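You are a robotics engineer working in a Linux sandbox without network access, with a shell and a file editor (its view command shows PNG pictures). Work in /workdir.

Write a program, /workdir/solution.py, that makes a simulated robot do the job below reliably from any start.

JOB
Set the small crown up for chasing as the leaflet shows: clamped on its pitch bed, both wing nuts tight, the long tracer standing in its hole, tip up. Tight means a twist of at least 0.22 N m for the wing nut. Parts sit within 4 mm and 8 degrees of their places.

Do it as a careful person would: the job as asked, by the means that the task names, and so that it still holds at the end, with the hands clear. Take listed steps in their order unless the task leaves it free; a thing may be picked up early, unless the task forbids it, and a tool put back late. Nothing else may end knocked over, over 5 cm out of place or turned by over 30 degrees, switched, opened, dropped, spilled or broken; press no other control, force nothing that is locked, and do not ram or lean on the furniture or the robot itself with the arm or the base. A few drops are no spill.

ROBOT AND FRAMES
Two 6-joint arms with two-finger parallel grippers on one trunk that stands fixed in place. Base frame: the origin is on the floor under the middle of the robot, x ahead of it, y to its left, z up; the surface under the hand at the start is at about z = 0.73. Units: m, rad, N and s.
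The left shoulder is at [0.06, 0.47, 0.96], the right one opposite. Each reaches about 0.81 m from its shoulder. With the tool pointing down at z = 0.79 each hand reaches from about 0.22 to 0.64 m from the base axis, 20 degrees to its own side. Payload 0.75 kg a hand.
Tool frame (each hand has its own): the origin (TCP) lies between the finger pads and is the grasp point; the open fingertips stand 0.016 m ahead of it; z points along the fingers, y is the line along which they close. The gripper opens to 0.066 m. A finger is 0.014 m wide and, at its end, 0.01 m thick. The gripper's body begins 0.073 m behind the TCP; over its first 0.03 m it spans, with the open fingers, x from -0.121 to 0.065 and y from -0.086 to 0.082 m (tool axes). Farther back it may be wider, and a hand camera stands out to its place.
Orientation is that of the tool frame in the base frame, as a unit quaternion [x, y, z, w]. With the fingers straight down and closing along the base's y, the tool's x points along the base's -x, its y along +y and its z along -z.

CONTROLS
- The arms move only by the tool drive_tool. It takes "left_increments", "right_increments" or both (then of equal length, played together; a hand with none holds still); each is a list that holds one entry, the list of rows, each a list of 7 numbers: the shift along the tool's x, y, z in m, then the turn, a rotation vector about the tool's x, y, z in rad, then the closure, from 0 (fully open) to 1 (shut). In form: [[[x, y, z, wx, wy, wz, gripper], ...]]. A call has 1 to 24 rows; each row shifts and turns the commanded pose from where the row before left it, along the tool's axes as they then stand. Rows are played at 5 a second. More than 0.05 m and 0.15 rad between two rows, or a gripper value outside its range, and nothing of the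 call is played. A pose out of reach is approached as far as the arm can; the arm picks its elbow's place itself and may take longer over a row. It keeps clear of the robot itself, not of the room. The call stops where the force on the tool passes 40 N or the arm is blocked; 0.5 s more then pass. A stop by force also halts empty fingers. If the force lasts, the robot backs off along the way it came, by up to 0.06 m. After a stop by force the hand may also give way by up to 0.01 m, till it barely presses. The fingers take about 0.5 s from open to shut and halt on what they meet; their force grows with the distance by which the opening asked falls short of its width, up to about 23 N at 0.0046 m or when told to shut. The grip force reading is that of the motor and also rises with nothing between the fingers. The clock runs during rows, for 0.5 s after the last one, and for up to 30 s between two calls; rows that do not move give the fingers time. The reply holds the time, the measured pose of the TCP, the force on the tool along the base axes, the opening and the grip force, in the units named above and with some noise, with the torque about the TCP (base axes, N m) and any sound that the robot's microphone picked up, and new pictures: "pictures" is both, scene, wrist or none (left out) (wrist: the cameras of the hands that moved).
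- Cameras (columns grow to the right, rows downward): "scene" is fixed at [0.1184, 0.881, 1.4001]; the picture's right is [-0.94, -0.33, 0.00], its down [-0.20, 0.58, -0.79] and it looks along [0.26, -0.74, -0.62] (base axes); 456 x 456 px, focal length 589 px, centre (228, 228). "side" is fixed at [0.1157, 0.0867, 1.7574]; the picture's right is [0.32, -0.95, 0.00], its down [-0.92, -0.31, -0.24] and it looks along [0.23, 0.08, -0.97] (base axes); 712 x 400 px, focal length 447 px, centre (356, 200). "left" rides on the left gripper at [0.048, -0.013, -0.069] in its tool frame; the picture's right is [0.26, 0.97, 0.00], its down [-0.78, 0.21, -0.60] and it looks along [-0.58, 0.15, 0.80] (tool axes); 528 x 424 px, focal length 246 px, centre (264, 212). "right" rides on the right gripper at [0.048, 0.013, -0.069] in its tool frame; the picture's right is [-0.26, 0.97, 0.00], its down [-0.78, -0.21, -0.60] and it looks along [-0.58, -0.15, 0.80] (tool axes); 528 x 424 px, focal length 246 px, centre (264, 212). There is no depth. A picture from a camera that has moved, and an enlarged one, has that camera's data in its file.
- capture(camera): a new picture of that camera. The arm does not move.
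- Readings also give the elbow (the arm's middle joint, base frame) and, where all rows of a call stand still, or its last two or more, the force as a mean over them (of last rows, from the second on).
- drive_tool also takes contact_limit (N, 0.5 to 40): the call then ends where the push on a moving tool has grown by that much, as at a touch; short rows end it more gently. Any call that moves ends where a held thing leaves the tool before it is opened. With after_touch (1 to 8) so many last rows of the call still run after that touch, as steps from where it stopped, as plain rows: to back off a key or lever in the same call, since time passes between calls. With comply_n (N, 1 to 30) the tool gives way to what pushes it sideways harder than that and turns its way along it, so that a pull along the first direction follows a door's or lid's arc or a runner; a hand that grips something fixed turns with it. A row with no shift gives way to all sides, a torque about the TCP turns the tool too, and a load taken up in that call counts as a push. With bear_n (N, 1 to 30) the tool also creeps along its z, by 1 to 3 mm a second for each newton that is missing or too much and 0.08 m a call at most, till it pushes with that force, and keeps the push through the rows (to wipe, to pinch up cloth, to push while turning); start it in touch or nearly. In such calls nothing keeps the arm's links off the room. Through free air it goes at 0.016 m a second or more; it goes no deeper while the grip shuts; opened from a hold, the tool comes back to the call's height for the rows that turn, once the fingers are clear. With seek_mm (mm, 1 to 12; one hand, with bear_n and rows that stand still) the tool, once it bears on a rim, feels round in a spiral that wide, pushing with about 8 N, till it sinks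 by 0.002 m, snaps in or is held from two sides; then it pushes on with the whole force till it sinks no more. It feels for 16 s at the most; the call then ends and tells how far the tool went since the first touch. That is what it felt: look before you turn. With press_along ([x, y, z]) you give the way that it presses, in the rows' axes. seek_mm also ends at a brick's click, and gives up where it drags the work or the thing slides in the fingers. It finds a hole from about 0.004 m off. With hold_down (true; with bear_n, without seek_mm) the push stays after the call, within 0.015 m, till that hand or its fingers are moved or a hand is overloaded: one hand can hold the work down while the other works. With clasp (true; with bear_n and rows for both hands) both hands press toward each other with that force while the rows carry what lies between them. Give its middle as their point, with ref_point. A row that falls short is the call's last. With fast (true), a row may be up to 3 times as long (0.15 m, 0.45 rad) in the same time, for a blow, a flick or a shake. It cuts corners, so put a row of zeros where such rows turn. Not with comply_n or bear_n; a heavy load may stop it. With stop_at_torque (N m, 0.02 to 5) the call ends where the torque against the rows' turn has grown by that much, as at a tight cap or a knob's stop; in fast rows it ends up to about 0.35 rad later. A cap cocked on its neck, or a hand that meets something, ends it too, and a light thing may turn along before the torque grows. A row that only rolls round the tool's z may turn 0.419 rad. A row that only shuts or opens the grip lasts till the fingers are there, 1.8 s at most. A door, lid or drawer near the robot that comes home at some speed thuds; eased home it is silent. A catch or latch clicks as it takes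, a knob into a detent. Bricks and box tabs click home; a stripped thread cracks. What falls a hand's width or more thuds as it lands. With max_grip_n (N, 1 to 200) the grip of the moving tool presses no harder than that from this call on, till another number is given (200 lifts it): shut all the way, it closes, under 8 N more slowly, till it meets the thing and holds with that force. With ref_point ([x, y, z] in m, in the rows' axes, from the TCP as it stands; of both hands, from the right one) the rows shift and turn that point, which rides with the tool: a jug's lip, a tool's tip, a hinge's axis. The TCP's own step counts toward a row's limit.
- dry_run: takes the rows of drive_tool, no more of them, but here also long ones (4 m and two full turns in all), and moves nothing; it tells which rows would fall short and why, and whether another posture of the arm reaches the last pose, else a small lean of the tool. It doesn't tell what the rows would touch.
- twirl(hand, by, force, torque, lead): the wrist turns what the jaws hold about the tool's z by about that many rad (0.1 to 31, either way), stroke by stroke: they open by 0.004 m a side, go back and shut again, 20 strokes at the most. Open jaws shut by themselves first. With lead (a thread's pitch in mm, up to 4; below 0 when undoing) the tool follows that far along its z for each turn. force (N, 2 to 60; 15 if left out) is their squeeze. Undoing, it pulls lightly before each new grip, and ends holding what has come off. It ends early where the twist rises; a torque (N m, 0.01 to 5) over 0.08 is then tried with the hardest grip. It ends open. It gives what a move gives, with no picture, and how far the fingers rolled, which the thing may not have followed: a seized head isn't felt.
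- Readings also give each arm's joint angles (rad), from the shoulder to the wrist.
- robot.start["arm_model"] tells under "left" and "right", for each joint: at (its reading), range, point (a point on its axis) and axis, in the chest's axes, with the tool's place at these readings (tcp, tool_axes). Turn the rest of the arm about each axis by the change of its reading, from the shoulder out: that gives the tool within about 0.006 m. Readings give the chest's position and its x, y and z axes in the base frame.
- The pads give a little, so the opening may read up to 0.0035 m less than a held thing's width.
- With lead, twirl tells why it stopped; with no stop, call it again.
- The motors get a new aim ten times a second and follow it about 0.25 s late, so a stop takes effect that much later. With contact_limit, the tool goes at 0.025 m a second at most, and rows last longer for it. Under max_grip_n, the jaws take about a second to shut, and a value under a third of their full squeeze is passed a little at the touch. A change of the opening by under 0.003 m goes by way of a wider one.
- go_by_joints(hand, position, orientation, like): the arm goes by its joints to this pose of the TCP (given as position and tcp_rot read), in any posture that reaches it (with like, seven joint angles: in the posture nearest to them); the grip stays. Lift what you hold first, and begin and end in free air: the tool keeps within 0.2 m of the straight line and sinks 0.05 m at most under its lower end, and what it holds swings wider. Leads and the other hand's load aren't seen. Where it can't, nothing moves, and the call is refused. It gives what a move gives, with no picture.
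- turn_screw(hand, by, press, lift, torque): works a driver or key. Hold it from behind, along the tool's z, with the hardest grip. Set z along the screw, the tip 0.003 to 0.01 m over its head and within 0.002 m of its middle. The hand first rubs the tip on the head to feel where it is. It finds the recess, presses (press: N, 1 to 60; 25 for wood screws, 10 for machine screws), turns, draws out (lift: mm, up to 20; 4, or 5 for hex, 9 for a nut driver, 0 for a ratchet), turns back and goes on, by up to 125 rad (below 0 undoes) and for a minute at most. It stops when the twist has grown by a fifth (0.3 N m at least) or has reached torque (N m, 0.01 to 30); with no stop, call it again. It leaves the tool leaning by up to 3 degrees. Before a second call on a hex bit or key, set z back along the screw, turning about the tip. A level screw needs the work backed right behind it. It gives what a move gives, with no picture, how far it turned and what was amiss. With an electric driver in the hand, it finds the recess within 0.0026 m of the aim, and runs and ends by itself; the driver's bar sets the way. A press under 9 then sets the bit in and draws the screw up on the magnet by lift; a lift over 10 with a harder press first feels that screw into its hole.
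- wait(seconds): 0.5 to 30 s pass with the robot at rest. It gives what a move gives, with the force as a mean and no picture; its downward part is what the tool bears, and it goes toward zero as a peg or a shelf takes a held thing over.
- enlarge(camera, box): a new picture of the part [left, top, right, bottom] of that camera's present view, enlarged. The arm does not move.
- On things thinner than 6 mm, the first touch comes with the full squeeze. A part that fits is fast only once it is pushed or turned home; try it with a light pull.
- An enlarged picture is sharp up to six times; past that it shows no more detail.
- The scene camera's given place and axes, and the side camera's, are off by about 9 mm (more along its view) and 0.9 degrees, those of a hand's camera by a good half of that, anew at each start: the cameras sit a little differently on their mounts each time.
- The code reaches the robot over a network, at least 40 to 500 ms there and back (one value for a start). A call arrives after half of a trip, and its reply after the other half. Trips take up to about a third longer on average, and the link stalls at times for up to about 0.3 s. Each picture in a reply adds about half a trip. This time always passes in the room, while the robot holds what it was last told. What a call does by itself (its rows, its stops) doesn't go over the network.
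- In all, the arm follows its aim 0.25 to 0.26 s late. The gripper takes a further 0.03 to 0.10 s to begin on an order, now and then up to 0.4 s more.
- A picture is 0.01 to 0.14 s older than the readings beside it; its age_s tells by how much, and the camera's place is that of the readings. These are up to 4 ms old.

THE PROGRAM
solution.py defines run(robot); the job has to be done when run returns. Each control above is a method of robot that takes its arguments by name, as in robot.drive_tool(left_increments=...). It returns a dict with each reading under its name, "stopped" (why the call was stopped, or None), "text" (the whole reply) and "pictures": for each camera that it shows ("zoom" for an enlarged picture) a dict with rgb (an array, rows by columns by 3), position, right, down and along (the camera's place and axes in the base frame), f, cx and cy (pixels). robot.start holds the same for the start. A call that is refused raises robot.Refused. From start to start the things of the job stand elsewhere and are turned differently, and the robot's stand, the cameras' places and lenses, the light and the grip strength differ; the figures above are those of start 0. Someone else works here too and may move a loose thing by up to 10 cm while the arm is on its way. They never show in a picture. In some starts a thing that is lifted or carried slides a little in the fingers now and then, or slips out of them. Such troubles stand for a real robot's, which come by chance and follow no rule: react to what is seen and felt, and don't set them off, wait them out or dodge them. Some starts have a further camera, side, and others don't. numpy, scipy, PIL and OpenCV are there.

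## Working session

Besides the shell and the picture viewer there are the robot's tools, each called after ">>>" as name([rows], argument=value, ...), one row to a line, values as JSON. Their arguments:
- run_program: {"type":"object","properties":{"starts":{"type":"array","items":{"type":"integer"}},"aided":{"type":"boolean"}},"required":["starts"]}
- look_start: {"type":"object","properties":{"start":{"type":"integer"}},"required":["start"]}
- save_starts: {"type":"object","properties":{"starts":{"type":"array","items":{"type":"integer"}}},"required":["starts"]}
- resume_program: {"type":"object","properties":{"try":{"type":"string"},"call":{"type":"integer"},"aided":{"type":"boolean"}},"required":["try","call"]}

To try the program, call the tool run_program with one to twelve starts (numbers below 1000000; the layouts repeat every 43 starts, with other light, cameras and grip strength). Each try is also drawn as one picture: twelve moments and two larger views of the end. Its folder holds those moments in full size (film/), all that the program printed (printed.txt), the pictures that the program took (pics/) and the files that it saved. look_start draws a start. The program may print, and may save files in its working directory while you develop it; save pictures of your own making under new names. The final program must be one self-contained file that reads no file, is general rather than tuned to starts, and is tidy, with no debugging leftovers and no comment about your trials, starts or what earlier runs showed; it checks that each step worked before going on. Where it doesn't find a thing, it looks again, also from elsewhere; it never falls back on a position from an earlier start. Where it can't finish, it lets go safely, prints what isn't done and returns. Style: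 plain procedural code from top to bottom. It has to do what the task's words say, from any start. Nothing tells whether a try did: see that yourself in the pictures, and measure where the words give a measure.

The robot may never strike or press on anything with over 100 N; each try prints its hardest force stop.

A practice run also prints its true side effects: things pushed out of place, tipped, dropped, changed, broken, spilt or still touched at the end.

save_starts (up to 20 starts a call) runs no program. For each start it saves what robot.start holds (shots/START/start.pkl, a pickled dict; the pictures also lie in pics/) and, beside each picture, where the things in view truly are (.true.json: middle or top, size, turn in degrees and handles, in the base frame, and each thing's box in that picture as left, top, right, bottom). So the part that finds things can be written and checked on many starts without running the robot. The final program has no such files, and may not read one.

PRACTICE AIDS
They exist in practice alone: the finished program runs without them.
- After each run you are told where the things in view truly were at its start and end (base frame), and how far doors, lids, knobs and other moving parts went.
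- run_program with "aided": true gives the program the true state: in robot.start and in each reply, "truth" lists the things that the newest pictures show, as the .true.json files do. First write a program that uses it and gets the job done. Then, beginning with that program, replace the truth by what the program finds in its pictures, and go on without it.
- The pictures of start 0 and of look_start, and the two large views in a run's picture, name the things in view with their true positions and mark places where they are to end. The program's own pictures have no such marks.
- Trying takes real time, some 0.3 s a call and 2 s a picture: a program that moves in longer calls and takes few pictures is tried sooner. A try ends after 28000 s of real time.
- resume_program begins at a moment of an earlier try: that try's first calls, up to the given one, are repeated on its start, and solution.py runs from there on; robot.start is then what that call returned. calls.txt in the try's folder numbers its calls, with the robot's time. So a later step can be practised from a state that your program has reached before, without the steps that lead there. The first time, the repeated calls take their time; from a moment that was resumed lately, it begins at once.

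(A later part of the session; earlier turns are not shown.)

```bash
cd /workdir; sed -n 1,50p src/g_look.py; cat src/i_find.py
```

```text
# ---------------------------------------------------------------- looking

# Colours against the board's, as the middle and half width of redness, yellowness and log brightness.
COLOURS = {'red': ((0.52, -0.25, -0.3), (0.19, 0.2, 1.2)), 'wood': ((0.205, 0.155, 0.15), (0.07, 0.075, 1.0)),
           'brass': ((0.25, 0.72, -0.3), (0.32, 0.47, 1.4)), 'silver': ((0.05, 0.08, 0.7), (0.07, 0.085, 1.0)),
           'pitch': ((0.05, 0.04, -1.1), (0.055, 0.075, 1.15)), 'steel': ((0.045, 0.095, -0.3), (0.07, 0.08, 0.9))}


def log_colour(rgb):
    red, green, blue = np.moveaxis(np.log(rgb + 8), -1, 0)
    return np.stack([red - green, 2 * green - red - blue, (red + green + blue) / 3], -1)


def likeness(view, colour, pixels):
    """How well these pixels agree with a colour; an overexposed channel is taken to be as bright as that asks for."""
    middle, width = COLOURS[colour]
    redness, yellowness, _ = view['board'] + middle
    rgb = sample(view['rgb'], pixels)
    burnt = (rgb > 246) & ((rgb[..., 2:] <= 246) | (colour == 'silver'))
    for channel, step in ((1, redness + yellowness), (0, redness)):
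        expected = (rgb[..., channel + 1] + 8) * np.exp(step) - 8
        rgb[..., channel] = np.maximum(rgb[..., channel], expected * burnt[..., channel])
    return np.exp(-(((log_colour(rgb) - view['board'] - middle) / width) ** 4).sum(-1))


def grid(xs, ys, z, spacing):
    x, y = np.meshgrid(np.arange(*xs, spacing), np.arange(*ys, spacing), indexing='ij')
    return np.stack([x, y, np.full(x.shape, z)], -1)


def balance(hand, view):
    """Notes the board's colour in this view, or keeps the last one where little of the board is seen."""
    points = apply(PLACES['bench'], grid((-0.14, 0.21), (-0.36, 0.36), 0, 0.008).reshape(-1, 3))
    points = points[in_sight(past(view), points)]
    board = ARMS[hand].setdefault('board', np.array([-0.025, 0.015, 4.83]))
    if len(points) > 30:
        colours = log_colour(sample(view['rgb'], project(view, points)[None]))[0]
        for width in ((0.1, 0.12, 0.6), (0.03, 0.04, 0.5)):
            near = colours[(np.abs(colours - board) < width).all(1)]
            board = np.median(near, 0) if len(near) > 25 else board
    ARMS[hand]['board'] = view['board'] = board


def aim_view(hand, view):
    """Gives the view its camera's true pose, and the fingers that hide part of it."""
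    view['camera'] = true_camera(hand, view['shot'], ARMS[hand]['errors'])
    view['tool'] = view['camera'] @ inv(mount(hand))
    view['hiding'] = fingers_at(view['tool'], NOW[hand + '_finger_gap'])


# ---------------------------------------------------------------- finding the loose parts

BENCH = np.array([[-0.15, -0.52], [0.27, 0.385]])


def spread_of(axes, shifts, turns):
    """The covariance of a nudge with these doubts (mm, degrees) along the axes of a pose."""
    frame = np.kron(np.eye(2), axes[:3, :3])
    return frame @ np.diag(np.r_[np.array(shifts) * MM, np.array(turns) * DEG] ** 2) @ frame.T


def corners_of(thing, pose):
    return apply(pose, np.vstack([part['corners'] for part in thing['shape']]))


def middle_of(thing, pose):
    return apply(pose, thing['middle'])


def paint(size, outlines):
    """The mask of the convex hulls of these sets of pixels."""
    mask = np.zeros(size, np.uint8)
    for pixels in outlines:
        cv2.fillConvexPoly(mask, cv2.convexHull(np.round(np.clip(pixels, -1e5, 1e5) * 8).astype(np.int32)), 1, shift=3)
    return mask


def solids_at(shape, pose):
    return [apply(pose, part['corners']) for part in shape if part['faces'] is not None]


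def colour_map(view, colour):
    """For each pixel: 1 where it has the colour, -1 where it has not, and 0 where the fingers are."""
    if colour not in view:
        size = view['rgb'].shape[:2]
        fingers = [project(view, corners) for shape, pose in view['hiding'][:2] for corners in solids_at(shape, pose)]
        free = 1 - cv2.dilate(paint(size, fingers), np.ones((5, 5)))
        view[colour] = ((2 * likeness(view, colour, np.mgrid[:size[1], :size[0]].T) - 1) * free).astype(np.float32)
    return view[colour]


def stencil(outlines, rim_width):
    """Weights that sum a colour map over these outlines (px round their middle) less a rim round them."""
    half = int(max(np.abs(pixels).max() for pixels in outlines)) + rim_width + 2
    inside = paint((2 * half + 1,) * 2, [pixels + half for pixels in outlines])
    around = cv2.dilate(inside, cv2.getStructuringElement(cv2.MORPH_ELLIPSE, (2 * rim_width + 1,) * 2)) - inside
    return np.float32(0.62 * inside / inside.sum() - 0.38 * around / around.sum())


def cast(view, points, height):
    """Where the camera's rays through the points meet the level plane at this height."""
    eye = view['camera'][:3, 3]
    return eye + (points - eye) * (height - eye[2]) / (points[..., 2:] - eye[2])


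def colour_plan(view, colour, plane):
    """The colour map as it falls on a level grid; 0 where that is out of view or seen at too flat an angle."""
    pixels = project(view, plane).astype(np.float32)
    alike = cv2.remap(colour_map(view, colour), pixels[..., 0], pixels[..., 1], cv2.INTER_LINEAR)
    return alike * (unit(view['camera'][:3, 3] - plane)[..., 2] > 0.5)


def spot(view, thing, level=0.0, spacing=0.003):
    """The places where the view shows the part's colour in about its outline, each with its vote, best first."""
    plane = grid((-0.22, 0.33), (-0.58, 0.45), level + middle_of(thing, thing['rests'][0])[2], spacing)
    alike = colour_plan(view, thing['colour'], plane)
    alike[behind(plane.reshape(-1, 3), view['camera'][:3, 3], LEAFLET, PLACES['bench']).reshape(alike.shape)] = -1
    if thing['kind'] == 'nut':
        # A glint may leave no more than a ring of a nut's colour.
        alike = cv2.morphologyEx(np.where(alike == 0, -1, alike), cv2.MORPH_CLOSE, np.ones((5, 5)))
    for other in THINGS.values():
        if other is not thing and other['pose'] is not None and other['kind'] == thing['kind']:
            alike[norm(plane - cast(view, middle_of(other, other['pose']), plane[0, 0, 2])) < 0.024] = -1
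    votes = np.full(alike.shape, -1.0)
    for rest in thing['rests']:
        for pose in turns(np.eye(4), 24):
            outlines = [(corners - middle_of(thing, pose @ rest))[:, 1::-1] / spacing
                        for corners in solids_at(thing['shape'], pose @ rest)]
            votes = np.maximum(votes, cv2.filter2D(alike, -1, stencil(outlines, 3), borderType=cv2.BORDER_CONSTANT))
    on_bench = apply(inv(PLACES['bench']), plane)[..., :2]
    votes[((on_bench < BENCH[0]) | (on_bench > BENCH[1])).any(-1)] = -1
    places = []
    while votes.max() > 0.15 and len(places) < 4:
        places.append((votes.max(), plane.reshape(-1, 3)[votes.argmax()]))
        votes[norm(plane - places[-1][1]) < max(thing['size'], 0.035)] = -1
    return places


def ground(points):
    """The height of the table, the board, the base or a stand under each point."""
    heights = np.full(len(points), TABLE_Z * MM)
    on_bench = apply(inv(PLACES['bench']), points)
    for part, local in [(BASE[0], points)] + [(part, on_bench) for part in (ROOM[0], *STANDS)]:
        low, high = part['corners'].min(0), part['corners'].max(0)
        under = ((local > low) & (local < high))[:, :2].all(1)
        heights[under] = np.maximum(heights[under], high[2])
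    return heights


def proposals(view, thing, place, reach=0.022):
    """The ways in which the part may lie near this place that best fill its colour in the view."""
    spacing, half = thing['size'] / 40, 1.6 * thing['size'] + reach + 0.008
    plane = place + grid((-half, half), (-half, half), 0, spacing)
    alike, near = colour_plan(view, thing['colour'], plane), norm(plane - place) < reach
    on_work = place[2] > OVER_BENCH
    levels = np.unique(LEDGES[thing['kind']] if on_work else ground(plane[::4, ::4].reshape(-1, 3)))
    ways = [(level, shift(z=level) @ rest) for level in levels for rest in thing['rests']]
    ways += [(None, perch) for perch in thing['perches'] if ((levels > 0.005) & (levels < 0.025)).any()]
    found = []
    for level, rest in ways:
        middle = middle_of(thing, rest)
        for turn in turns(np.eye(4), 36):
            pose = shift(*cast(view, place, middle[2])) @ turn @ shift(*-middle) @ rest
            outlines = [(cast(view, corners, place[2]) - place)[:, 1::-1] / spacing
                        for corners in solids_at(thing['shape'], pose)]
            votes = cv2.filter2D(alike, -1, stencil(outlines, int(0.005 / spacing) + 1))[near]
            pose = shift(*cast(view, plane[near][votes.argmax()], middle[2])) @ turn @ shift(*-middle) @ rest
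            under = ground(apply(pose, thing['inner']))
            if on_work or level is None or ((under > level).mean() < 0.1 and (under == level).mean() > 0.3):
                found.append((votes.max(), pose))
    return [pose for _, pose in sorted(found, key=lambda pair: -pair[0])[:16]]


def colour_share(view, thing, pose):
    """How much of what the view shows of the part in this pose has the part's colour."""
    points = apply(pose, thing['inner'])
    points = points[in_sight(view, points)]
    return likeness(view, thing['colour'], project(view, points)[None]).mean() if len(points) > 10 else 0.0


def match(view, thing, poses, spread, reaches):
    """Fits the part from each of these poses; returns how well it agrees with the view and its pose, best first.

    Colour counts only for a part that lies loose: on the clamp or in the fingers, metal mirrors what is near.
    """
    seen, found = past(view, thing), []
    loose = not thing['seated'] and all(arm['held'] is not thing for arm in ARMS.values())
    for pose in poses:
        pose, shares, _ = fit(seen, thing['shape'], pose, spread, reaches)
        found.append((np.mean(shares) * (min(1, 0.2 + 2 * colour_share(seen, thing, pose)) if loose else 1), pose))
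    return sorted(found, key=lambda pair: -pair[0])


def shade(view, pose, points):
    """The log brightness at these points of a part (mm), and which of them are in sight."""
    points = apply(pose, np.array(points) * MM)
    return log_colour(sample(view['rgb'], project(view, points)[None]))[0, :, 2], in_sight(view, points)


def hollow_sign(view, pose):
    """How much more the shading varies where the bed's hollow should be wide than at the same place turned round."""
    varies = []
    for way in (1, -1):
        rows = [shade(view, pose, [(x, way * y, 29.7) for x in range(-22, 23, 2)]) for y in range(14, 43, 2)]
        shades, seen = np.array(rows).swapaxes(0, 1)
        flat = np.median(shade(view, pose, [(x, way * 49, 29.7) for x in range(-22, 23, 2)])[0])
        outer = np.abs(np.arange(-22, 23, 2)) > 16
        telling = (outer | (np.arange(14, 43, 2)[:, None] > 36)) & (seen > 0)
        varies.append(np.abs(shades - flat)[telling].mean() if telling.sum() > 30 else np.nan)
    return np.nan_to_num(np.log(varies[0] / varies[1]))


def tip_sign(view, pose):
    """How much more the tracer lightens where its tip should begin than at the same place turned round."""
    near = apply(inv(pose), view['camera'][:3, 3])
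    face = 4.5 * np.sign(near[:2]) * (np.abs(near[:2]) == np.abs(near[:2]).max())
    steps = []
    for way in (1, -1):
        shades, seen = shade(view, pose, [(*face * (1 - (z > 26) * 0.25), way * z) for z in (19, 21, 23, 29, 31, 33)])
        steps.append(abs(shades[3:].mean() - shades[:3].mean()) if seen.all() else 0.0)
    return 4 * (steps[0] - steps[1])


def pad_sign(view, pose):
    """How well the bar's red pad agrees with this pose: it shows on top if upside down, and at one side if on edge."""
    if abs(pose[2, 2]) > 0.7:
        rows = [[(x * side, y, 11.7 * (pose[2, 2] > 0)) for x in xs for side in (-1, 1) for y in (-5, 0, 5)]
                for xs in ((4, 11, 18), (38, 46, 54))]
    else:
        rows = [[(x, 8.5, z) for x in range(-20, 21, 4)] for z in (-2, 13.7)]
    colours = np.median(log_colour(sample(view['rgb'], project(view, apply(pose, np.array(rows) * MM)))), 1)
    redder, yellower, _ = colours[0] - colours[1]
    return np.sign(pose[2, 2]) * (1.2 - 7 * (redder - yellower)) if abs(pose[2, 2]) > 0.7 else 4 * redder


SIGNS = {'bed': (hollow_sign, spin(2, np.pi)), 'tracer': (tip_sign, spin(0, np.pi)),
         'bar': (pad_sign, shift(z=0.0117) @ spin(1, np.pi))}
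# The ways in which a part can be turned that only a close look tells apart.
TWINS = {'tracer': [flip @ roll for flip in (np.eye(4), spin(0, np.pi)) for roll in (np.eye(4), spin(2, 90 * DEG))]}
LEVEL = spread_of(np.eye(4), (6, 6, 1), (0.8, 0.8, 8))
LEANING = spread_of(np.eye(4), (6, 6, 5), (7, 7, 8))


def settled(view, thing, pose):
    """The pose moved away from the camera till the part lies on something."""
    points, parts = apply(pose, shape_skin(thing['shape'])), obstacles(thing)
    ray = unit(middle_of(thing, pose) - view['camera'][:3, 3])
    by = next((by for by in np.arange(0, 0.015, 0.001) if clearance(points + by * ray, parts) < 0.001), 0)
    return shift(*by * ray) @ pose


def refit(hand, view, thing, fits, twins=(np.eye(4),)):
    """Refines the best rough fits on an enlarged view: as the part is supposed to lie, or leaning if it clearly does.

    A nut on its side rocks onto either wing; its pose is given with the wings level, as it is to be gripped.
    """
    near = close_up(hand, view, corners_of(thing, fits[0][1]), thing['zoom'])
    level = match(near, thing, [pose @ twin for _, pose in fits[:6] for twin in twins], LEVEL, (12, 6, 4, 3))
    leaning = level[:3]
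    for reaches in ((12, 8, 6), (8, 4, 3)):
        leaning = match(near, thing, [pose for _, pose in leaning], LEANING, reaches)
    margin = 0.05 if thing['kind'] == 'bar' or level[0][0] < 0.55 else 0.15
    score, pose = leaning[0] if leaning[0][0] > level[0][0] + margin else level[0]
    if thing['kind'] == 'nut' and abs(pose[2, 2]) < 0.5:
        pose = pose @ spin(2, -np.arctan2(pose[2, 0], pose[2, 1]))
    return near, score, pose if thing['seated'] else settled(near, thing, pose)


def study(hand, view, thing, place):
    """The part's pose, if the view shows the whole of it near this place and tells its way round; else None."""
    fits = match(view, thing, proposals(view, thing, place), LEVEL, (8, 4, 3))
    if not fits or fits[0][0] < 0.6 * thing['sure']:
        return None
    near, score, pose = refit(hand, view, thing, fits, TWINS.get(thing['kind'], [np.eye(4)]))
    inner = apply(pose, thing['inner'])
    if (score < thing['sure'] or in_sight(view, inner).mean() < 0.85
            or clearance(inner, placed_parts(ROOM, PLACES['bench'])) < -0.015):
        return None
    if thing['kind'] not in SIGNS:
        return pose
    sign, turned_round = SIGNS[thing['kind']]
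    sign = sign(past(near, thing), pose)
    pose = pose if sign > 0 else pose @ turned_round
    if thing['kind'] == 'tracer':
        # Rolled by half a turn it is the same thing; its grasps are written for its x down or its y up.
        pose = max(turns(pose, 2), key=lambda rolled: rolled[2, 1] - rolled[2, 0])
    return pose if abs(sign) > 0.45 else None


def confirm(hand, view, thing, others=()):
    """Fits the part where it is supposed to be, or in one of the other poses; forgets its pose if it is not there."""
    starts = [shift(x, y) @ thing['pose'] for x, y in ((0, 0), (0.006, 0), (-0.006, 0), (0, 0.006), (0, -0.006))]
    _, score, pose = refit(hand, view, thing, match(view, thing, [*starts, *others], LEVEL, (12, 6, 4, 3)))
    if score > 0.85 * thing['sure']:
        thing['pose'] = pose
    else:
        forget(thing)
    return thing['pose'] is not None


def forget(thing):
    thing.update(last=middle_of(thing, thing['pose']), pose=None, seated=False)


def free_hand(place):
    """The nearer of the hands that hold nothing, opened, with the other one out of the way."""
    hand = min(HANDS, key=lambda hand: norm(ARMS[hand]['foot'][:2, 3] - place[:2]) + (ARMS[hand]['held'] is not None))
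    park(OTHER[hand])
    ARMS[hand]['grip'] = 0.0
    return hand


def examine(thing, place):
    """Looks for the part near this place from close by, from up to three sides; tells whether it was found."""
    hand, level = free_hand(place), LEDGES.get(thing['kind'], 0.0) * (place[2] > OVER_BENCH)
    for turn in (0, 90, -90):
        view = look(hand, place, 0.21, roll=heading(hand, place) + turn * DEG if turn else None)
        if view is not None:
            spots = [spotted for _, spotted in spot(view, thing, level) if norm((spotted - place)[:2]) < 0.13]
            if not spots:
                return False
            for spotted in spots[:2 if turn else 1]:
                thing['pose'] = study(hand, view, thing, spotted)
                if thing['pose'] is not None:
                    return True
            place = spots[0]
    return False


def overview(x, y, turn):
    hand = free_hand(np.array([x, y]))
    view = look(hand, (x, y, 0), 0.33, roll=heading(hand, (x, y)) + turn * DEG, above=0.08)
    if view is not None:
        sight_base(hand, view)
    return view


def glance():
    """Four views that show most of the bench."""
    views = [overview(*target) for target in ((0.12, 0.25, 50), (0, 0.25, -50), (-0.03, -0.27, 50), (0.12, -0.25, -50))]
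    return [view for view in views if view is not None]


def sweep(turn):
    """As many views as it takes to show every place on the bench clearly."""
    plane = apply(PLACES['bench'], grid(*BENCH.T, 0.01, 0.015))
    unseen, views = np.ones(plane.shape[:2]), []
    while unseen.any():
        crowd = unseen * cv2.GaussianBlur(unseen, (0, 0), 6, borderType=cv2.BORDER_CONSTANT)
        target = plane.reshape(-1, 3)[crowd.argmax()]
        unseen[norm(plane - target) < 0.04] = 0
        view = overview(*target[:2], turn)
        if view is not None:
            steep = unit(view['camera'][:3, 3] - plane)[..., 2] > 0.7
            seen = steep & in_sight(view, plane.reshape(-1, 3)).reshape(steep.shape)
            unseen *= 1 - cv2.erode(np.uint8(seen), np.ones((3, 3)))
            views.append(view)
    return views


def follow_up(thing, views, tried):
    """Examines the places where the views seem to show the part, with less faith in those tried before."""
    spots = [pair for view in views for pair in spot(view, thing)]
    for _ in range(4):
        votes = [vote - 0.35 * sum(norm(place - other) < 0.05 for other in tried) for vote, place in spots]
        if max(votes, default=0) > 0.15:
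            tried.append(spots[np.argmax(votes)][1])
            if examine(thing, tried[-1]):
                return
    if thing['taken'] is not None and thing['kind'] in LEDGES:
        examine(thing, np.array([0, 0.04, LEDGES[thing['kind']]]))


def find(things):
    """Looks for these parts, first where they were last and then all over the bench; tells whether all were found."""
    for thing in things:
        if thing['pose'] is None and thing['last'] is not None:
            examine(thing, thing['last'])
    tried = {thing['name']: [] for thing in things}
    for turn in (None, 90, 0, -90):
        missing = [thing for thing in things if thing['pose'] is None]
        if not missing:
            return True
        views = glance() if turn is None else sweep(turn)
        for thing in missing:
            follow_up(thing, views, tried[thing['name']])
    return all(thing['pose'] is not None for thing in things)


def look_round(place):
    """Finds anew the loose parts that lay near this place, as one of them may have been moved."""
    near = [thing for thing in THINGS.values() if thing['pose'] is not None and not thing['seated']
            and norm((middle_of(thing, thing['pose']) - place)[:2]) < thing['size'] + 0.15]
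    for thing in near:
        forget(thing)
        find([thing])


def check_clamp(hand):
    """Looks whether the clamp has been moved, and lets the work frame go with it; tells whether it had been."""
    park(OTHER[hand])
    view = look(hand, (0, 0.015, 0.04), 0.33, above=0.05)
    if view is None:
        return False
    starts = [start for start in (np.eye(4), spot_base([view], np.eye(4))) if start is not None]
    spread = spread_of(np.eye(4), (10, 10, 0.01), (0.01, 0.01, 4))
    fits = [fit(past(view, BASE), BASE, start, spread, (16, 12, 6, 4, 3)) for start in starts]
    base, (share, _), _ = max(fits, key=lambda found: found[1])
    if share < 0.5 or norm(between(np.eye(4), base) * (1, 1, 1, 0, 0, 0.1)) < 0.002:
        return False
    back = inv(base)
    PLACES['bench'] = back @ PLACES['bench']
    for name, arm in ARMS.items():
        arm['foot'] = back @ arm['foot']
        arm['sightings'] = [(shot, back @ seen, weight) for shot, seen, weight in arm['sightings']]
        learn_errors(name)
    for thing in THINGS.values():
        for key in ('pose', 'taken'):
            if thing[key] is not None and not thing['seated']:
                thing[key] = back @ thing[key]
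    return True
```

```bash
cd /workdir; cat src/j_plan.py src/k_handle.py
```

```text
# ---------------------------------------------------------------- planning grasps and places in between

HOVER, MOVE_COST, BASE_TOP, STEEP = 0.045, 3.0, 0.0316, 82


def open_gap(grasp, letting_go=False):
    return min(grasp['width'] + 0.006, 0.066) if letting_go else grasp['gap']


def reach_costs(hand, tools):
    """How awkward these tool poses, and the hovers over them, are for the arm; infinite where it cannot take them."""
    lean = np.arccos(np.clip(-tools[..., 2, 2], -1, 1))
    costs = np.where(lean < 62 * DEG, (lean / 0.7) ** 2, np.inf)
    for height in (0, HOVER):
        reached = costs < np.inf
        angles = angles_for(hand, shift(z=height) @ tools[reached])
        margin = np.minimum(angles - LOWEST, HIGHEST - angles)
        strain = (np.clip(1 - margin / (0.2, 0.2, 0.35, 0.2, 0.3, 0.3), 0, None) ** 2).sum(-1)
        costs[reached] += np.where((margin > 0.03).all(-1), 0.6 * strain, np.inf)
    return costs


def room_cost(pose, gap, parts):
    """How cramped the open hand is in this pose and on its way there; infinite where it would touch something."""
    points = hand_skin(gap)
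    tips = points[:, 2] > 0.005
    points = apply(pose, points)
    below = min(clearance(points[tips] + (0, 0, rise), parts) - (rise > 0) * 0.002 for rise in (0, 0.006, 0.02))
    around = min(clearance(points[~tips] + (0, 0, rise), parts) for rise in (0, 0.015, 0.03))
    if below < 0.0003 or around < 0.003:
        return np.inf
    return max(1 - below / 0.003, 0) ** 2 + 2 * max(1 - around / 0.012, 0) ** 2


def resting_places(thing, pose):
    """Poses in which the part, from this one, could be put down on the board or the base, clear of everything else."""
    spots = [(x, y, 0) for x in np.arange(-0.12, 0.19, 0.03) for y in np.arange(-0.33, 0.34, 0.03)]
    spots += [(x, y, BASE_TOP) for x in (-0.06, -0.03, 0, 0.03, 0.06) for y in (-0.055, -0.07, -0.085, -0.1)
              if np.hypot(x, y + 0.085) > 0.025 or thing['kind'] != 'nut']
    corners = np.array(oblong(*((-half, half) for half in thing['footprint']), 0))
    points = shape_skin(thing['shape'])
    parts = obstacles(thing)
    around = {z: [part for part in parts if part[2][2] > z + 0.002] for z in (0, BASE_TOP)}
    rests = [rest for k, rest in enumerate(thing['rests']) if k == 0 or rest[2, :3] @ pose[2, :3] > 0.7]
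    if len(rests) > 1:
        rests = {'nut': [ON_RIM, rests[1]], 'bar': [rests[int(pose[2, 2] < -0.7)]]}.get(thing['kind'], rests)
    places = []
    for spot in spots:
        low, high = ((-0.077, -0.115), (0.077, -0.037)) if spot[2] else ((-0.135, -0.355), (0.205, 0.355))
        for place in turns(shift(*spot), 12):
            under = apply(place, corners)[:, :2]
            if (under > low).all() and (under < high).all():
                place = place if spot[2] else PLACES['bench'] @ place
                places += [place @ rest for rest in rests
                           if clearance(apply(place @ rest, points), around[spot[2]], 0.013) > 0.012]
    return places


def on_end(angle):
    """The bar raised by this many degrees from where it rests, its one end staying on the ground."""
    return shift(0.0825, 0, -0.003) @ spin(1, angle * DEG) @ shift(x=-0.0825)


def turning_places(bar):
    """The poses, nearly upright on one end, from which a bar that lay upside down can be laid on its pad."""
    return [place @ on_end(STEEP) for place in resting_places(bar, np.eye(4))
            if (ground(apply(place, [(-0.04, 0, 0), (0.06, 0, 0), (0.1, 0, 0)])) == 0).all()]


def cheapest_way(costs, goals):
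    """The cheapest chain of (pose, hand and grasp, next pose) from pose 0 to one of the poses 1 to `goals`."""
    to_go = np.full(len(costs), np.inf)
    to_go[1:goals + 1] = 0
    stages = []
    for _ in range(3 if len(costs) > goals + 1 else 1):
        setting = costs + to_go[:, None]
        setting[0] = np.inf
        target = setting.argmin(0)
        taking = costs + setting.min(0) + MOVE_COST
        stages.append((taking.argmin(1), target))
        to_go = taking.min(1)
        to_go[1:goals + 1] = 0
    way, at = [], 0
    for grasp, target in reversed(stages):
        if at == 0 or at > goals:
            way.append((at, grasp[at], target[grasp[at]]))
            at = way[-1][2]
    return to_go[0], way


def floor_costs(thing, places):
    """How cramped each grasp is, in each of these resting places, by the top that the part rests on alone."""
    costs, points = {}, shape_skin(thing['shape'])
    for pose in places:
        if tuple(pose[2].round(4)) not in costs:
            top = shift(z=BASE_TOP * (apply(pose, points)[:, 2].min() > 0.02))
            floor = placed_parts([block((-900, 900), (-900, 900), (-90, 0))], top)
            costs[tuple(pose[2].round(4))] = [room_cost(pose @ grasp['tool'], grasp['gap'], floor)
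                                              for grasp in thing['grasps']]
    return [costs[tuple(pose[2].round(4))] for pose in places]


def way_out(thing):
    """The level shift, in a straight line past everything else, that best takes the part into the open; or None."""
    points = shape_skin(thing['shape'])
    points = apply(thing['pose'], points[np.argsort(points[:, np.ptp(points, axis=0).argmax()])])
    around = [part for part in obstacles(thing) if part[2][2] > points[:, 2].min() + 0.005]

    def rooms(way):
        return np.array([clearance(piece + way, around) for piece in np.array_split(points, 6)])

    now = rooms(0)
    best = (now.mean(), None)
    for turn in turns(np.eye(4), 72):
        for way in np.arange(0.01, 0.16, 0.01)[:, None] * turn[:3, 0]:
            room, (x, y, _) = rooms(way), apply(inv(PLACES['bench']), middle_of(thing, thing['pose']) + way)
            if room.min() < min(now.min() - 0.002, 0.005) or not (-0.125 < x < 0.195 and abs(y) < 0.355):
                break
            if room.mean() - 0.04 * norm(way) > best[0]:
                best = (room.mean() - 0.04 * norm(way), way)
    return best[1]


def plan(thing, goals, hands=HANDS, shunned=()):
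    """The hand, the grasp and the pose for the part's next move toward one of the goals, and whether that is a goal.

    Shunned are the hands and grasps that have failed, in the goal or else in taking the part up.
    """
    grasps, parts, best = thing['grasps'], obstacles(thing), None
    upside_down = thing['kind'] == 'bar' and thing['pose'][2, 2] < -0.7
    goals = turning_places(thing) if upside_down else goals
    for staged in (False, True):
        places = resting_places(thing, thing['pose']) if staged else []
        places = [place for place in places if norm(between(place, thing['pose']) * (9, 9, 9, 1, 1, 1)) > 0.15]
        poses = np.array([thing['pose'], *goals, *places])
        tools = poses[:, None] @ np.array([grasp['tool'] for grasp in grasps])
        tools[0] = [thing['pose'] @ grasp['approach'] for grasp in grasps]
        rooms = np.array([[0.0] * len(grasps)] * (1 + len(goals)) + floor_costs(thing, places))
        costs = np.stack([reach_costs(hand, tools) + rooms + [grasp['cost'] / 2 for grasp in grasps]
                          for hand in HANDS], 1)
        at_goal = costs[1:len(goals) + 1]
        at_goal[:] = 2 * at_goal + [2 * MOVE_COST * grasp['blind'] for grasp in grasps]
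        at_goal[:, [hand not in hands for hand in HANDS]] = np.inf
        at_goal[..., [grasp['rough'] for grasp in grasps]] = np.inf
        for in_goal, hand, grasp in shunned:
            (at_goal if in_goal else costs[:1])[:, HANDS.index(hand), grasp] += 1.5 * (1 + in_goal)
        known = set()
        for _ in range(1500):
            cost, way = cheapest_way(costs.reshape(len(poses), -1), len(goals))
            new = {(pose, k % len(grasps)) for start, k, end in way for pose in (start, end)} - known
            if not new or cost == np.inf:
                break
            known |= new
            for pose, k in new:
                room = room_cost(tools[pose, k], open_gap(grasps[k], 0 < pose <= len(goals)), parts)
                costs[pose, :, k] += max(room - rooms[pose, k], 0)
        if cost < np.inf and not new:
            _, k, end = way[0]
            best = dict(hand=HANDS[k // len(grasps)], grasp=k % len(grasps), start=poses[0], pose=poses[end],
                        last=end <= len(goals) and not upside_down, cost=cost)
            if cost < 2 * MOVE_COST + 0.3:
                break
    return best


# ---------------------------------------------------------------- picking up and putting down

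EMPTY, FINGERTIPS = 0.0012, np.array([0, 0, 0.016])


def rise(hand, by=HOVER):
    slide(hand, shift(z=by) @ tool(hand), 0.008, rest=1)


def held_pose(hand):
    return tool(hand) @ ARMS[hand]['held']['in_hand']


def still_held(hand):
    """Tells whether the fingers still hold their part; notes if it has to be looked for, or has turned in them."""
    thing, gap = ARMS[hand]['held'], NOW[hand + '_finger_gap']
    if thing is not None and gap < EMPTY:
        thing['last'] = middle_of(thing, held_pose(hand)) * (1, 1, 0) + (0, 0, 0.015)
        ARMS[hand]['held'] = None
    elif thing is not None and abs(gap - thing['grasp']['width']) > 0.007:
        thing['grasp'] = dict(thing['grasp'], width=gap, rough=True)
    return ARMS[hand]['held'] is not None


def check_held(hand, view=None):
    """Finds anew how the held part sits in the fingers; tells whether that could be seen.

    Only if it does not sit as it did are other ways tried, and of these only such as stick in nothing.
    """
    if not still_held(hand) or ARMS[hand]['held']['grasp']['rough']:
        return False
    view = view or snap(hand)
    thing, pinch = ARMS[hand]['held'], view['tool'] @ shift(*PINCH)
    spread, parts = spread_of(view['tool'], (3, 1, 3), thing['wobble']), obstacles()
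    score, pose = 0.0, None
    for margin, shifts, swings in ((0, [0], [0]), (0.15, (-0.005, 0, 0.005), range(-36, 37, 12))):
        starts = [pinch @ shift(x, 0, z) @ spin(1, swing * DEG) @ shift(*-PINCH) @ thing['in_hand']
                  for x in shifts for z in shifts for swing in swings]
        starts = [start for _, start in match(view, thing, starts, spread, (16, 8, 4, 3))
                  if not margin or clearance(corners_of(thing, start), parts) > -0.003]
        if starts:
            near = close_up(hand, view, corners_of(thing, starts[0]), min(thing['zoom'], 2))
            best = match(near, thing, starts[:3], spread, (12, 6, 4, 3))[0]
            score, pose = best if best[0] >= score + margin else (score, pose)
        if score >= thing['sure']:
            break
    if score > 0.7 * thing['sure']:
        thing['in_hand'] = inv(view['tool']) @ pose
    return score > 0.7 * thing['sure']


def lift(hand, by=HOVER):
    """Lifts the held part, but sets it back and lets go where it sticks; tells whether it is still in the hand."""
    start, thing = tool(hand), ARMS[hand]['held']
    rise(hand, by)
    short = start[2, 3] + by - tool(hand)[2, 3]
    if still_held(hand) and (short > 0.022 or (short > 0.009 and NOW[hand + '_force'][2] < -13)):
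        slide(hand, shift(z=0.002) @ start, 0.008, rest=1)
        let_go(hand)
        forget(thing)
    return ARMS[hand]['held'] is not None


def approach(hand, thing, on_part, gap):
    """Takes the open hand over this pose on the part; tells whether it got there and sees the part still in place."""
    park(OTHER[hand])
    ARMS[hand]['grip'] = grip_for(gap)
    return travel(hand, shift(z=HOVER) @ thing['pose'] @ on_part) and confirm(hand, snap(hand), thing)


def take(hand, thing, grasp):
    """Picks the part up; tells whether it is in the hand."""
    if not approach(hand, thing, grasp['approach'], grasp['gap']):
        return False
    goal = thing['pose'] @ grasp['approach']
    if not has_room(hand, goal, grasp['gap'], thing):
        return False
    slide(hand, shift(z=0.021) @ goal, 0.008, rest=1)
    if lower(hand, goal, PINCH) > 0.0035:
        rise(hand)
        look_round(goal[:3, 3])
        return False
    set_grip(hand, 1.0)
    gap = NOW[hand + '_finger_gap']
    if gap < EMPTY or not (grasp['rough'] or -0.005 < gap - grasp['width'] < 0.004):
        set_grip(hand, grip_for(grasp['gap']))
        rise(hand)
        forget(thing)
        return False
    off = to_pose(to_six(inv(tool(hand)) @ goal) * (1, 0, 1, 0, 1, 0))
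    thing.update(in_hand=off @ inv(grasp['tool']), grasp=grasp, taken=thing['pose'], pose=None, seated=False)
    ARMS[hand]['held'] = thing
    return lift(hand)


def has_room(hand, pose, gap, but=None):
    """Whether the arm reaches this pose of the tool, and the hover over it, without pressing on anything."""
    return (pose[2, 2] < -np.cos(67 * DEG) and in_range(angles_for(hand, np.array([pose, shift(z=HOVER) @ pose]))).all()
            and clearance(apply(pose, hand_skin(gap)), obstacles(but)) > -0.002)


def drag(thing):
    """Draws a part that no grasp reaches into the open, the shut fingers bearing on its top; tells whether it tried."""
    way, parts, choices = way_out(thing), obstacles(thing), []
    if way is None:
        return False
    top = shift(*middle_of(thing, thing['pose'])[:2], corners_of(thing, thing['pose'])[:, 2].max())
    for hand, lean, turn in itertools.product(HANDS, (0, 12, 24, 36), turns(DOWN, 12)):
        pose = top @ spin(2, heading(hand, top[:3, 3])) @ spin(1, -lean * DEG) @ turn @ shift(*-FINGERTIPS)
        path = np.array([shift(*way * share) @ pose for share in (0, 0.5, 1)])
        cost = reach_costs(hand, path).max()
        if cost < np.inf:
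            choices.append((cost + max(room_cost(at, 0, parts) for at in path), hand, pose))
    cost, hand, pose = min(choices, key=lambda choice: choice[0], default=(np.inf, None, None))
    if cost == np.inf:
        return False
    on_part = inv(thing['pose']) @ pose
    if not approach(hand, thing, on_part, 0.05):
        return True
    pose = thing['pose'] @ on_part
    ARMS[hand]['grip'] = 1.0
    slide(hand, shift(z=0.015) @ pose, 0.008, rest=1)
    if 0.003 < lower(hand, shift(z=-0.015) @ pose, FINGERTIPS) < 0.02:
        aim, way = ARMS[hand]['aim'], (read_tool(hand) @ inv(tool(hand)))[:3, :3] @ way
        shares = np.linspace(0, 1.15, int(norm(way) / 0.004))
        play(hand, [shift(*way * share) @ aim for share in (0, 0, *shares)], bear_n=5)
        ARMS[hand].update(aim=read_tool(hand), adrift=True)
    rise(hand)
    forget(thing)
    return True


def let_go(hand):
    """Opens the fingers as far as there is room, and lifts the hand off."""
    thing, gap = ARMS[hand]['held'], ARMS[hand]['held']['grasp']['gap']
    if clearance(apply(tool(hand), hand_skin(gap)), obstacles()) < 0:
        gap = open_gap(thing['grasp'], True)
    thing['pose'], ARMS[hand]['held'] = held_pose(hand), None
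    set_grip(hand, grip_for(gap))
    if thing['grasp']['rough']:
        slide(hand, tool(hand) @ shift(z=-0.02), 0.008)
    rise(hand)


def carry_over(hand, poses):
    """Carries the held part over the first of the poses that suits the way it sits in the fingers; returns that."""
    thing, gap = ARMS[hand]['held'], NOW[hand + '_finger_gap']
    for attempt in range(4):
        if not still_held(hand) or thing['grasp']['rough']:
            return None
        pose = next((pose for pose in poses if has_room(hand, pose @ inv(thing['in_hand']), gap)), None)
        if pose is None:
            return None
        if travel(hand, shift(z=HOVER) @ pose @ inv(thing['in_hand'])):
            before, view = thing['in_hand'], snap(hand)
            sighted = sight_base(hand, view)
            if not check_held(hand, view):
                return None
            change = between(before, thing['in_hand'])
            if attempt == 0 and not sighted:
                check_clamp(hand)
            elif norm(change[:3]) < 0.004 and norm(change[3:]) < 5 * DEG:
                return pose
    return None


def sink(hand, pose, mouth=0.0, sure=True):
    """Lowers the held part from over a pose, letting it be guided below the mouth; returns how far above it stays.

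    Unless it is sure how the part sits in the fingers, the whole way is felt in short steps.
    """
    thing = ARMS[hand]['held']
    goal = pose @ inv(thing['in_hand'])
    if sure:
        slide(hand, shift(z=max(mouth + 0.016, 0.021)) @ goal, 0.008, rest=1)
    return lower(hand, shift(z=-0.001) @ goal, apply(thing['in_hand'], thing['foot']), mouth - 0.004,
                 np.clip(mouth - 0.0025, 0.0025, 0.0065) if mouth else np.inf) - 0.001


def lay_flat(hand, place):
    """Swings the bar that stands on its end down onto this place, the fingers serving as a hinge."""
    bar, start = ARMS[hand]['held'], tool(hand)
    hinge = apply(inv(bar['in_hand']), PINCH) + (0.003, 0, 0)
    for angle in range(STEEP - 8, 10, -8):
        pose = shift(*apply(place @ on_end(angle), hinge) - apply(start, PINCH)) @ start
        if not (has_room(hand, shift(z=-0.008) @ pose, NOW[hand + '_finger_gap']) and slide(hand, pose, learn=False)):
            break
    bar['grasp'] = dict(bar['grasp'], rough=True)


def put_down(hand, pose=None):
    """Lays the held part down: in this pose if it can, else where it came from or in the nearest free place."""
    thing = ARMS[hand]['held']
    places = sorted(resting_places(thing, thing['taken']), key=lambda place: norm(between(thing['taken'], place)))
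    places = [pose] * (pose is not None) + [place for place in (thing['taken'], *places) if place[2, 3] < OVER_BENCH]
    for _ in range(4):
        gap, in_hand = NOW[hand + '_finger_gap'], thing['in_hand']
        pose = next((pose for pose in places if has_room(hand, shift(z=0.003) @ pose @ inv(in_hand), gap)),
                    thing['taken'] @ thing['grasp']['approach'] @ in_hand)
        arrived = travel(hand, shift(z=HOVER) @ pose @ inv(in_hand))
        sure = check_held(hand)
        if not still_held(hand):
            return
        if norm(between(in_hand, thing['in_hand'])[3:]) < 12 * DEG:
            if arrived and sink(hand, pose, sure=sure) < 0.008:
                break
            rise(hand, 0.02)
            places = [place for place in places if norm(place[:3, 3] - pose[:3, 3]) > 0.05]
    else:
        sink(hand, shift(z=-0.1) @ held_pose(hand), sure=False)
    if still_held(hand):
        if thing['kind'] == 'bar' and pose[2, 0] < -0.9:
            pose = pose @ inv(on_end(STEEP))
            lay_flat(hand, pose)
        let_go(hand)
        thing['pose'] = pose
        if thing['grasp']['rough']:
            forget(thing)


def is_at(thing, pose, goal, play=0.003):
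    """Whether the part in this pose sits in the goal, or no more than `play` straight over it."""
    off = apply(pose, thing['marks']) - apply(goal, thing['marks'])
    return norm(off[:, :2]).max() < thing['leeway'] and -0.004 < off[:, 2].min() and off[:, 2].max() < play


def is_seated(hand, thing, goals):
    """Looks whether the part sits in one of the goals: from where the hand is, and from elsewhere if it is not seen."""
    place = middle_of(thing, goals[0])
    for turn in (None, 0, 80, -80):
        thing.update(pose=goals[0], seated=True)
        view = snap(hand) if turn is None else look(hand, place, 0.18, roll=heading(hand, place) + turn * DEG, lean=0.3)
        if view is not None and confirm(hand, view, thing, goals[1:]):
            thing['seated'] = any(is_at(thing, thing['pose'], goal) for goal in goals)
            return thing['seated']
        ARMS[hand]['grip'] = 0.0
    thing.update(pose=None, last=place, seated=False)
    return False


def insert(hand, goals):
    """Sets the held part into the first goal that suits, and lets go; tells whether it is seen to sit there."""
    thing = ARMS[hand]['held']
    for x, y in ((0, 0), (0, 0), (1, 0), (-1, 0), (0, 1), (0, -1)):
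        pose = carry_over(hand, goals)
        if pose is None:
            break
        left = sink(hand, shift(x * 0.0012, y * 0.0012) @ pose, thing['mouth'])
        check_held(hand)
        if still_held(hand) and not thing['grasp']['rough'] and is_at(thing, held_pose(hand), pose, thing['play']):
            let_go(hand)
            return is_seated(hand, thing, [pose, *goals])
        lift(hand, HOVER - left)
    if still_held(hand) or norm((thing['last'] - middle_of(thing, goals[0]))[:2]) > 0.035:
        return False
    set_grip(hand, 0.0)
    return is_seated(hand, thing, goals)


def seat(thing, goals, hands=HANDS):
    """Brings the part into one of its goals by as many moves as it takes; returns the hand that did it, or None."""
    shunned, missed = [], None
    for _ in range(14):
        if not find([thing]):
            return None
        if missed and norm(between(missed['start'], thing['pose'])[:3]) < 0.005:
            shunned.append((False, missed['hand'], missed['grasp']))
        move, missed = plan(thing, goals, hands, shunned), None
        if move is None:
            look_round(middle_of(thing, thing['pose']))
            if thing['pose'] is None or not (plan(thing, goals, hands, shunned) or drag(thing)):
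                return None
            continue
        hand = move['hand']
        if not take(hand, thing, thing['grasps'][move['grasp']]):
            missed = move
        elif not (check_held(hand) and move['last']):
            if still_held(hand):
                put_down(hand, None if move['last'] else move['pose'])
            missed = move
        elif insert(hand, sorted(goals, key=lambda goal: norm(between(goal, move['pose'])))):
            return hand
        else:
            if not check_clamp(hand) and still_held(hand):
                shunned.append((True, hand, move['grasp']))
            if still_held(hand):
                put_down(hand)
    return None
```

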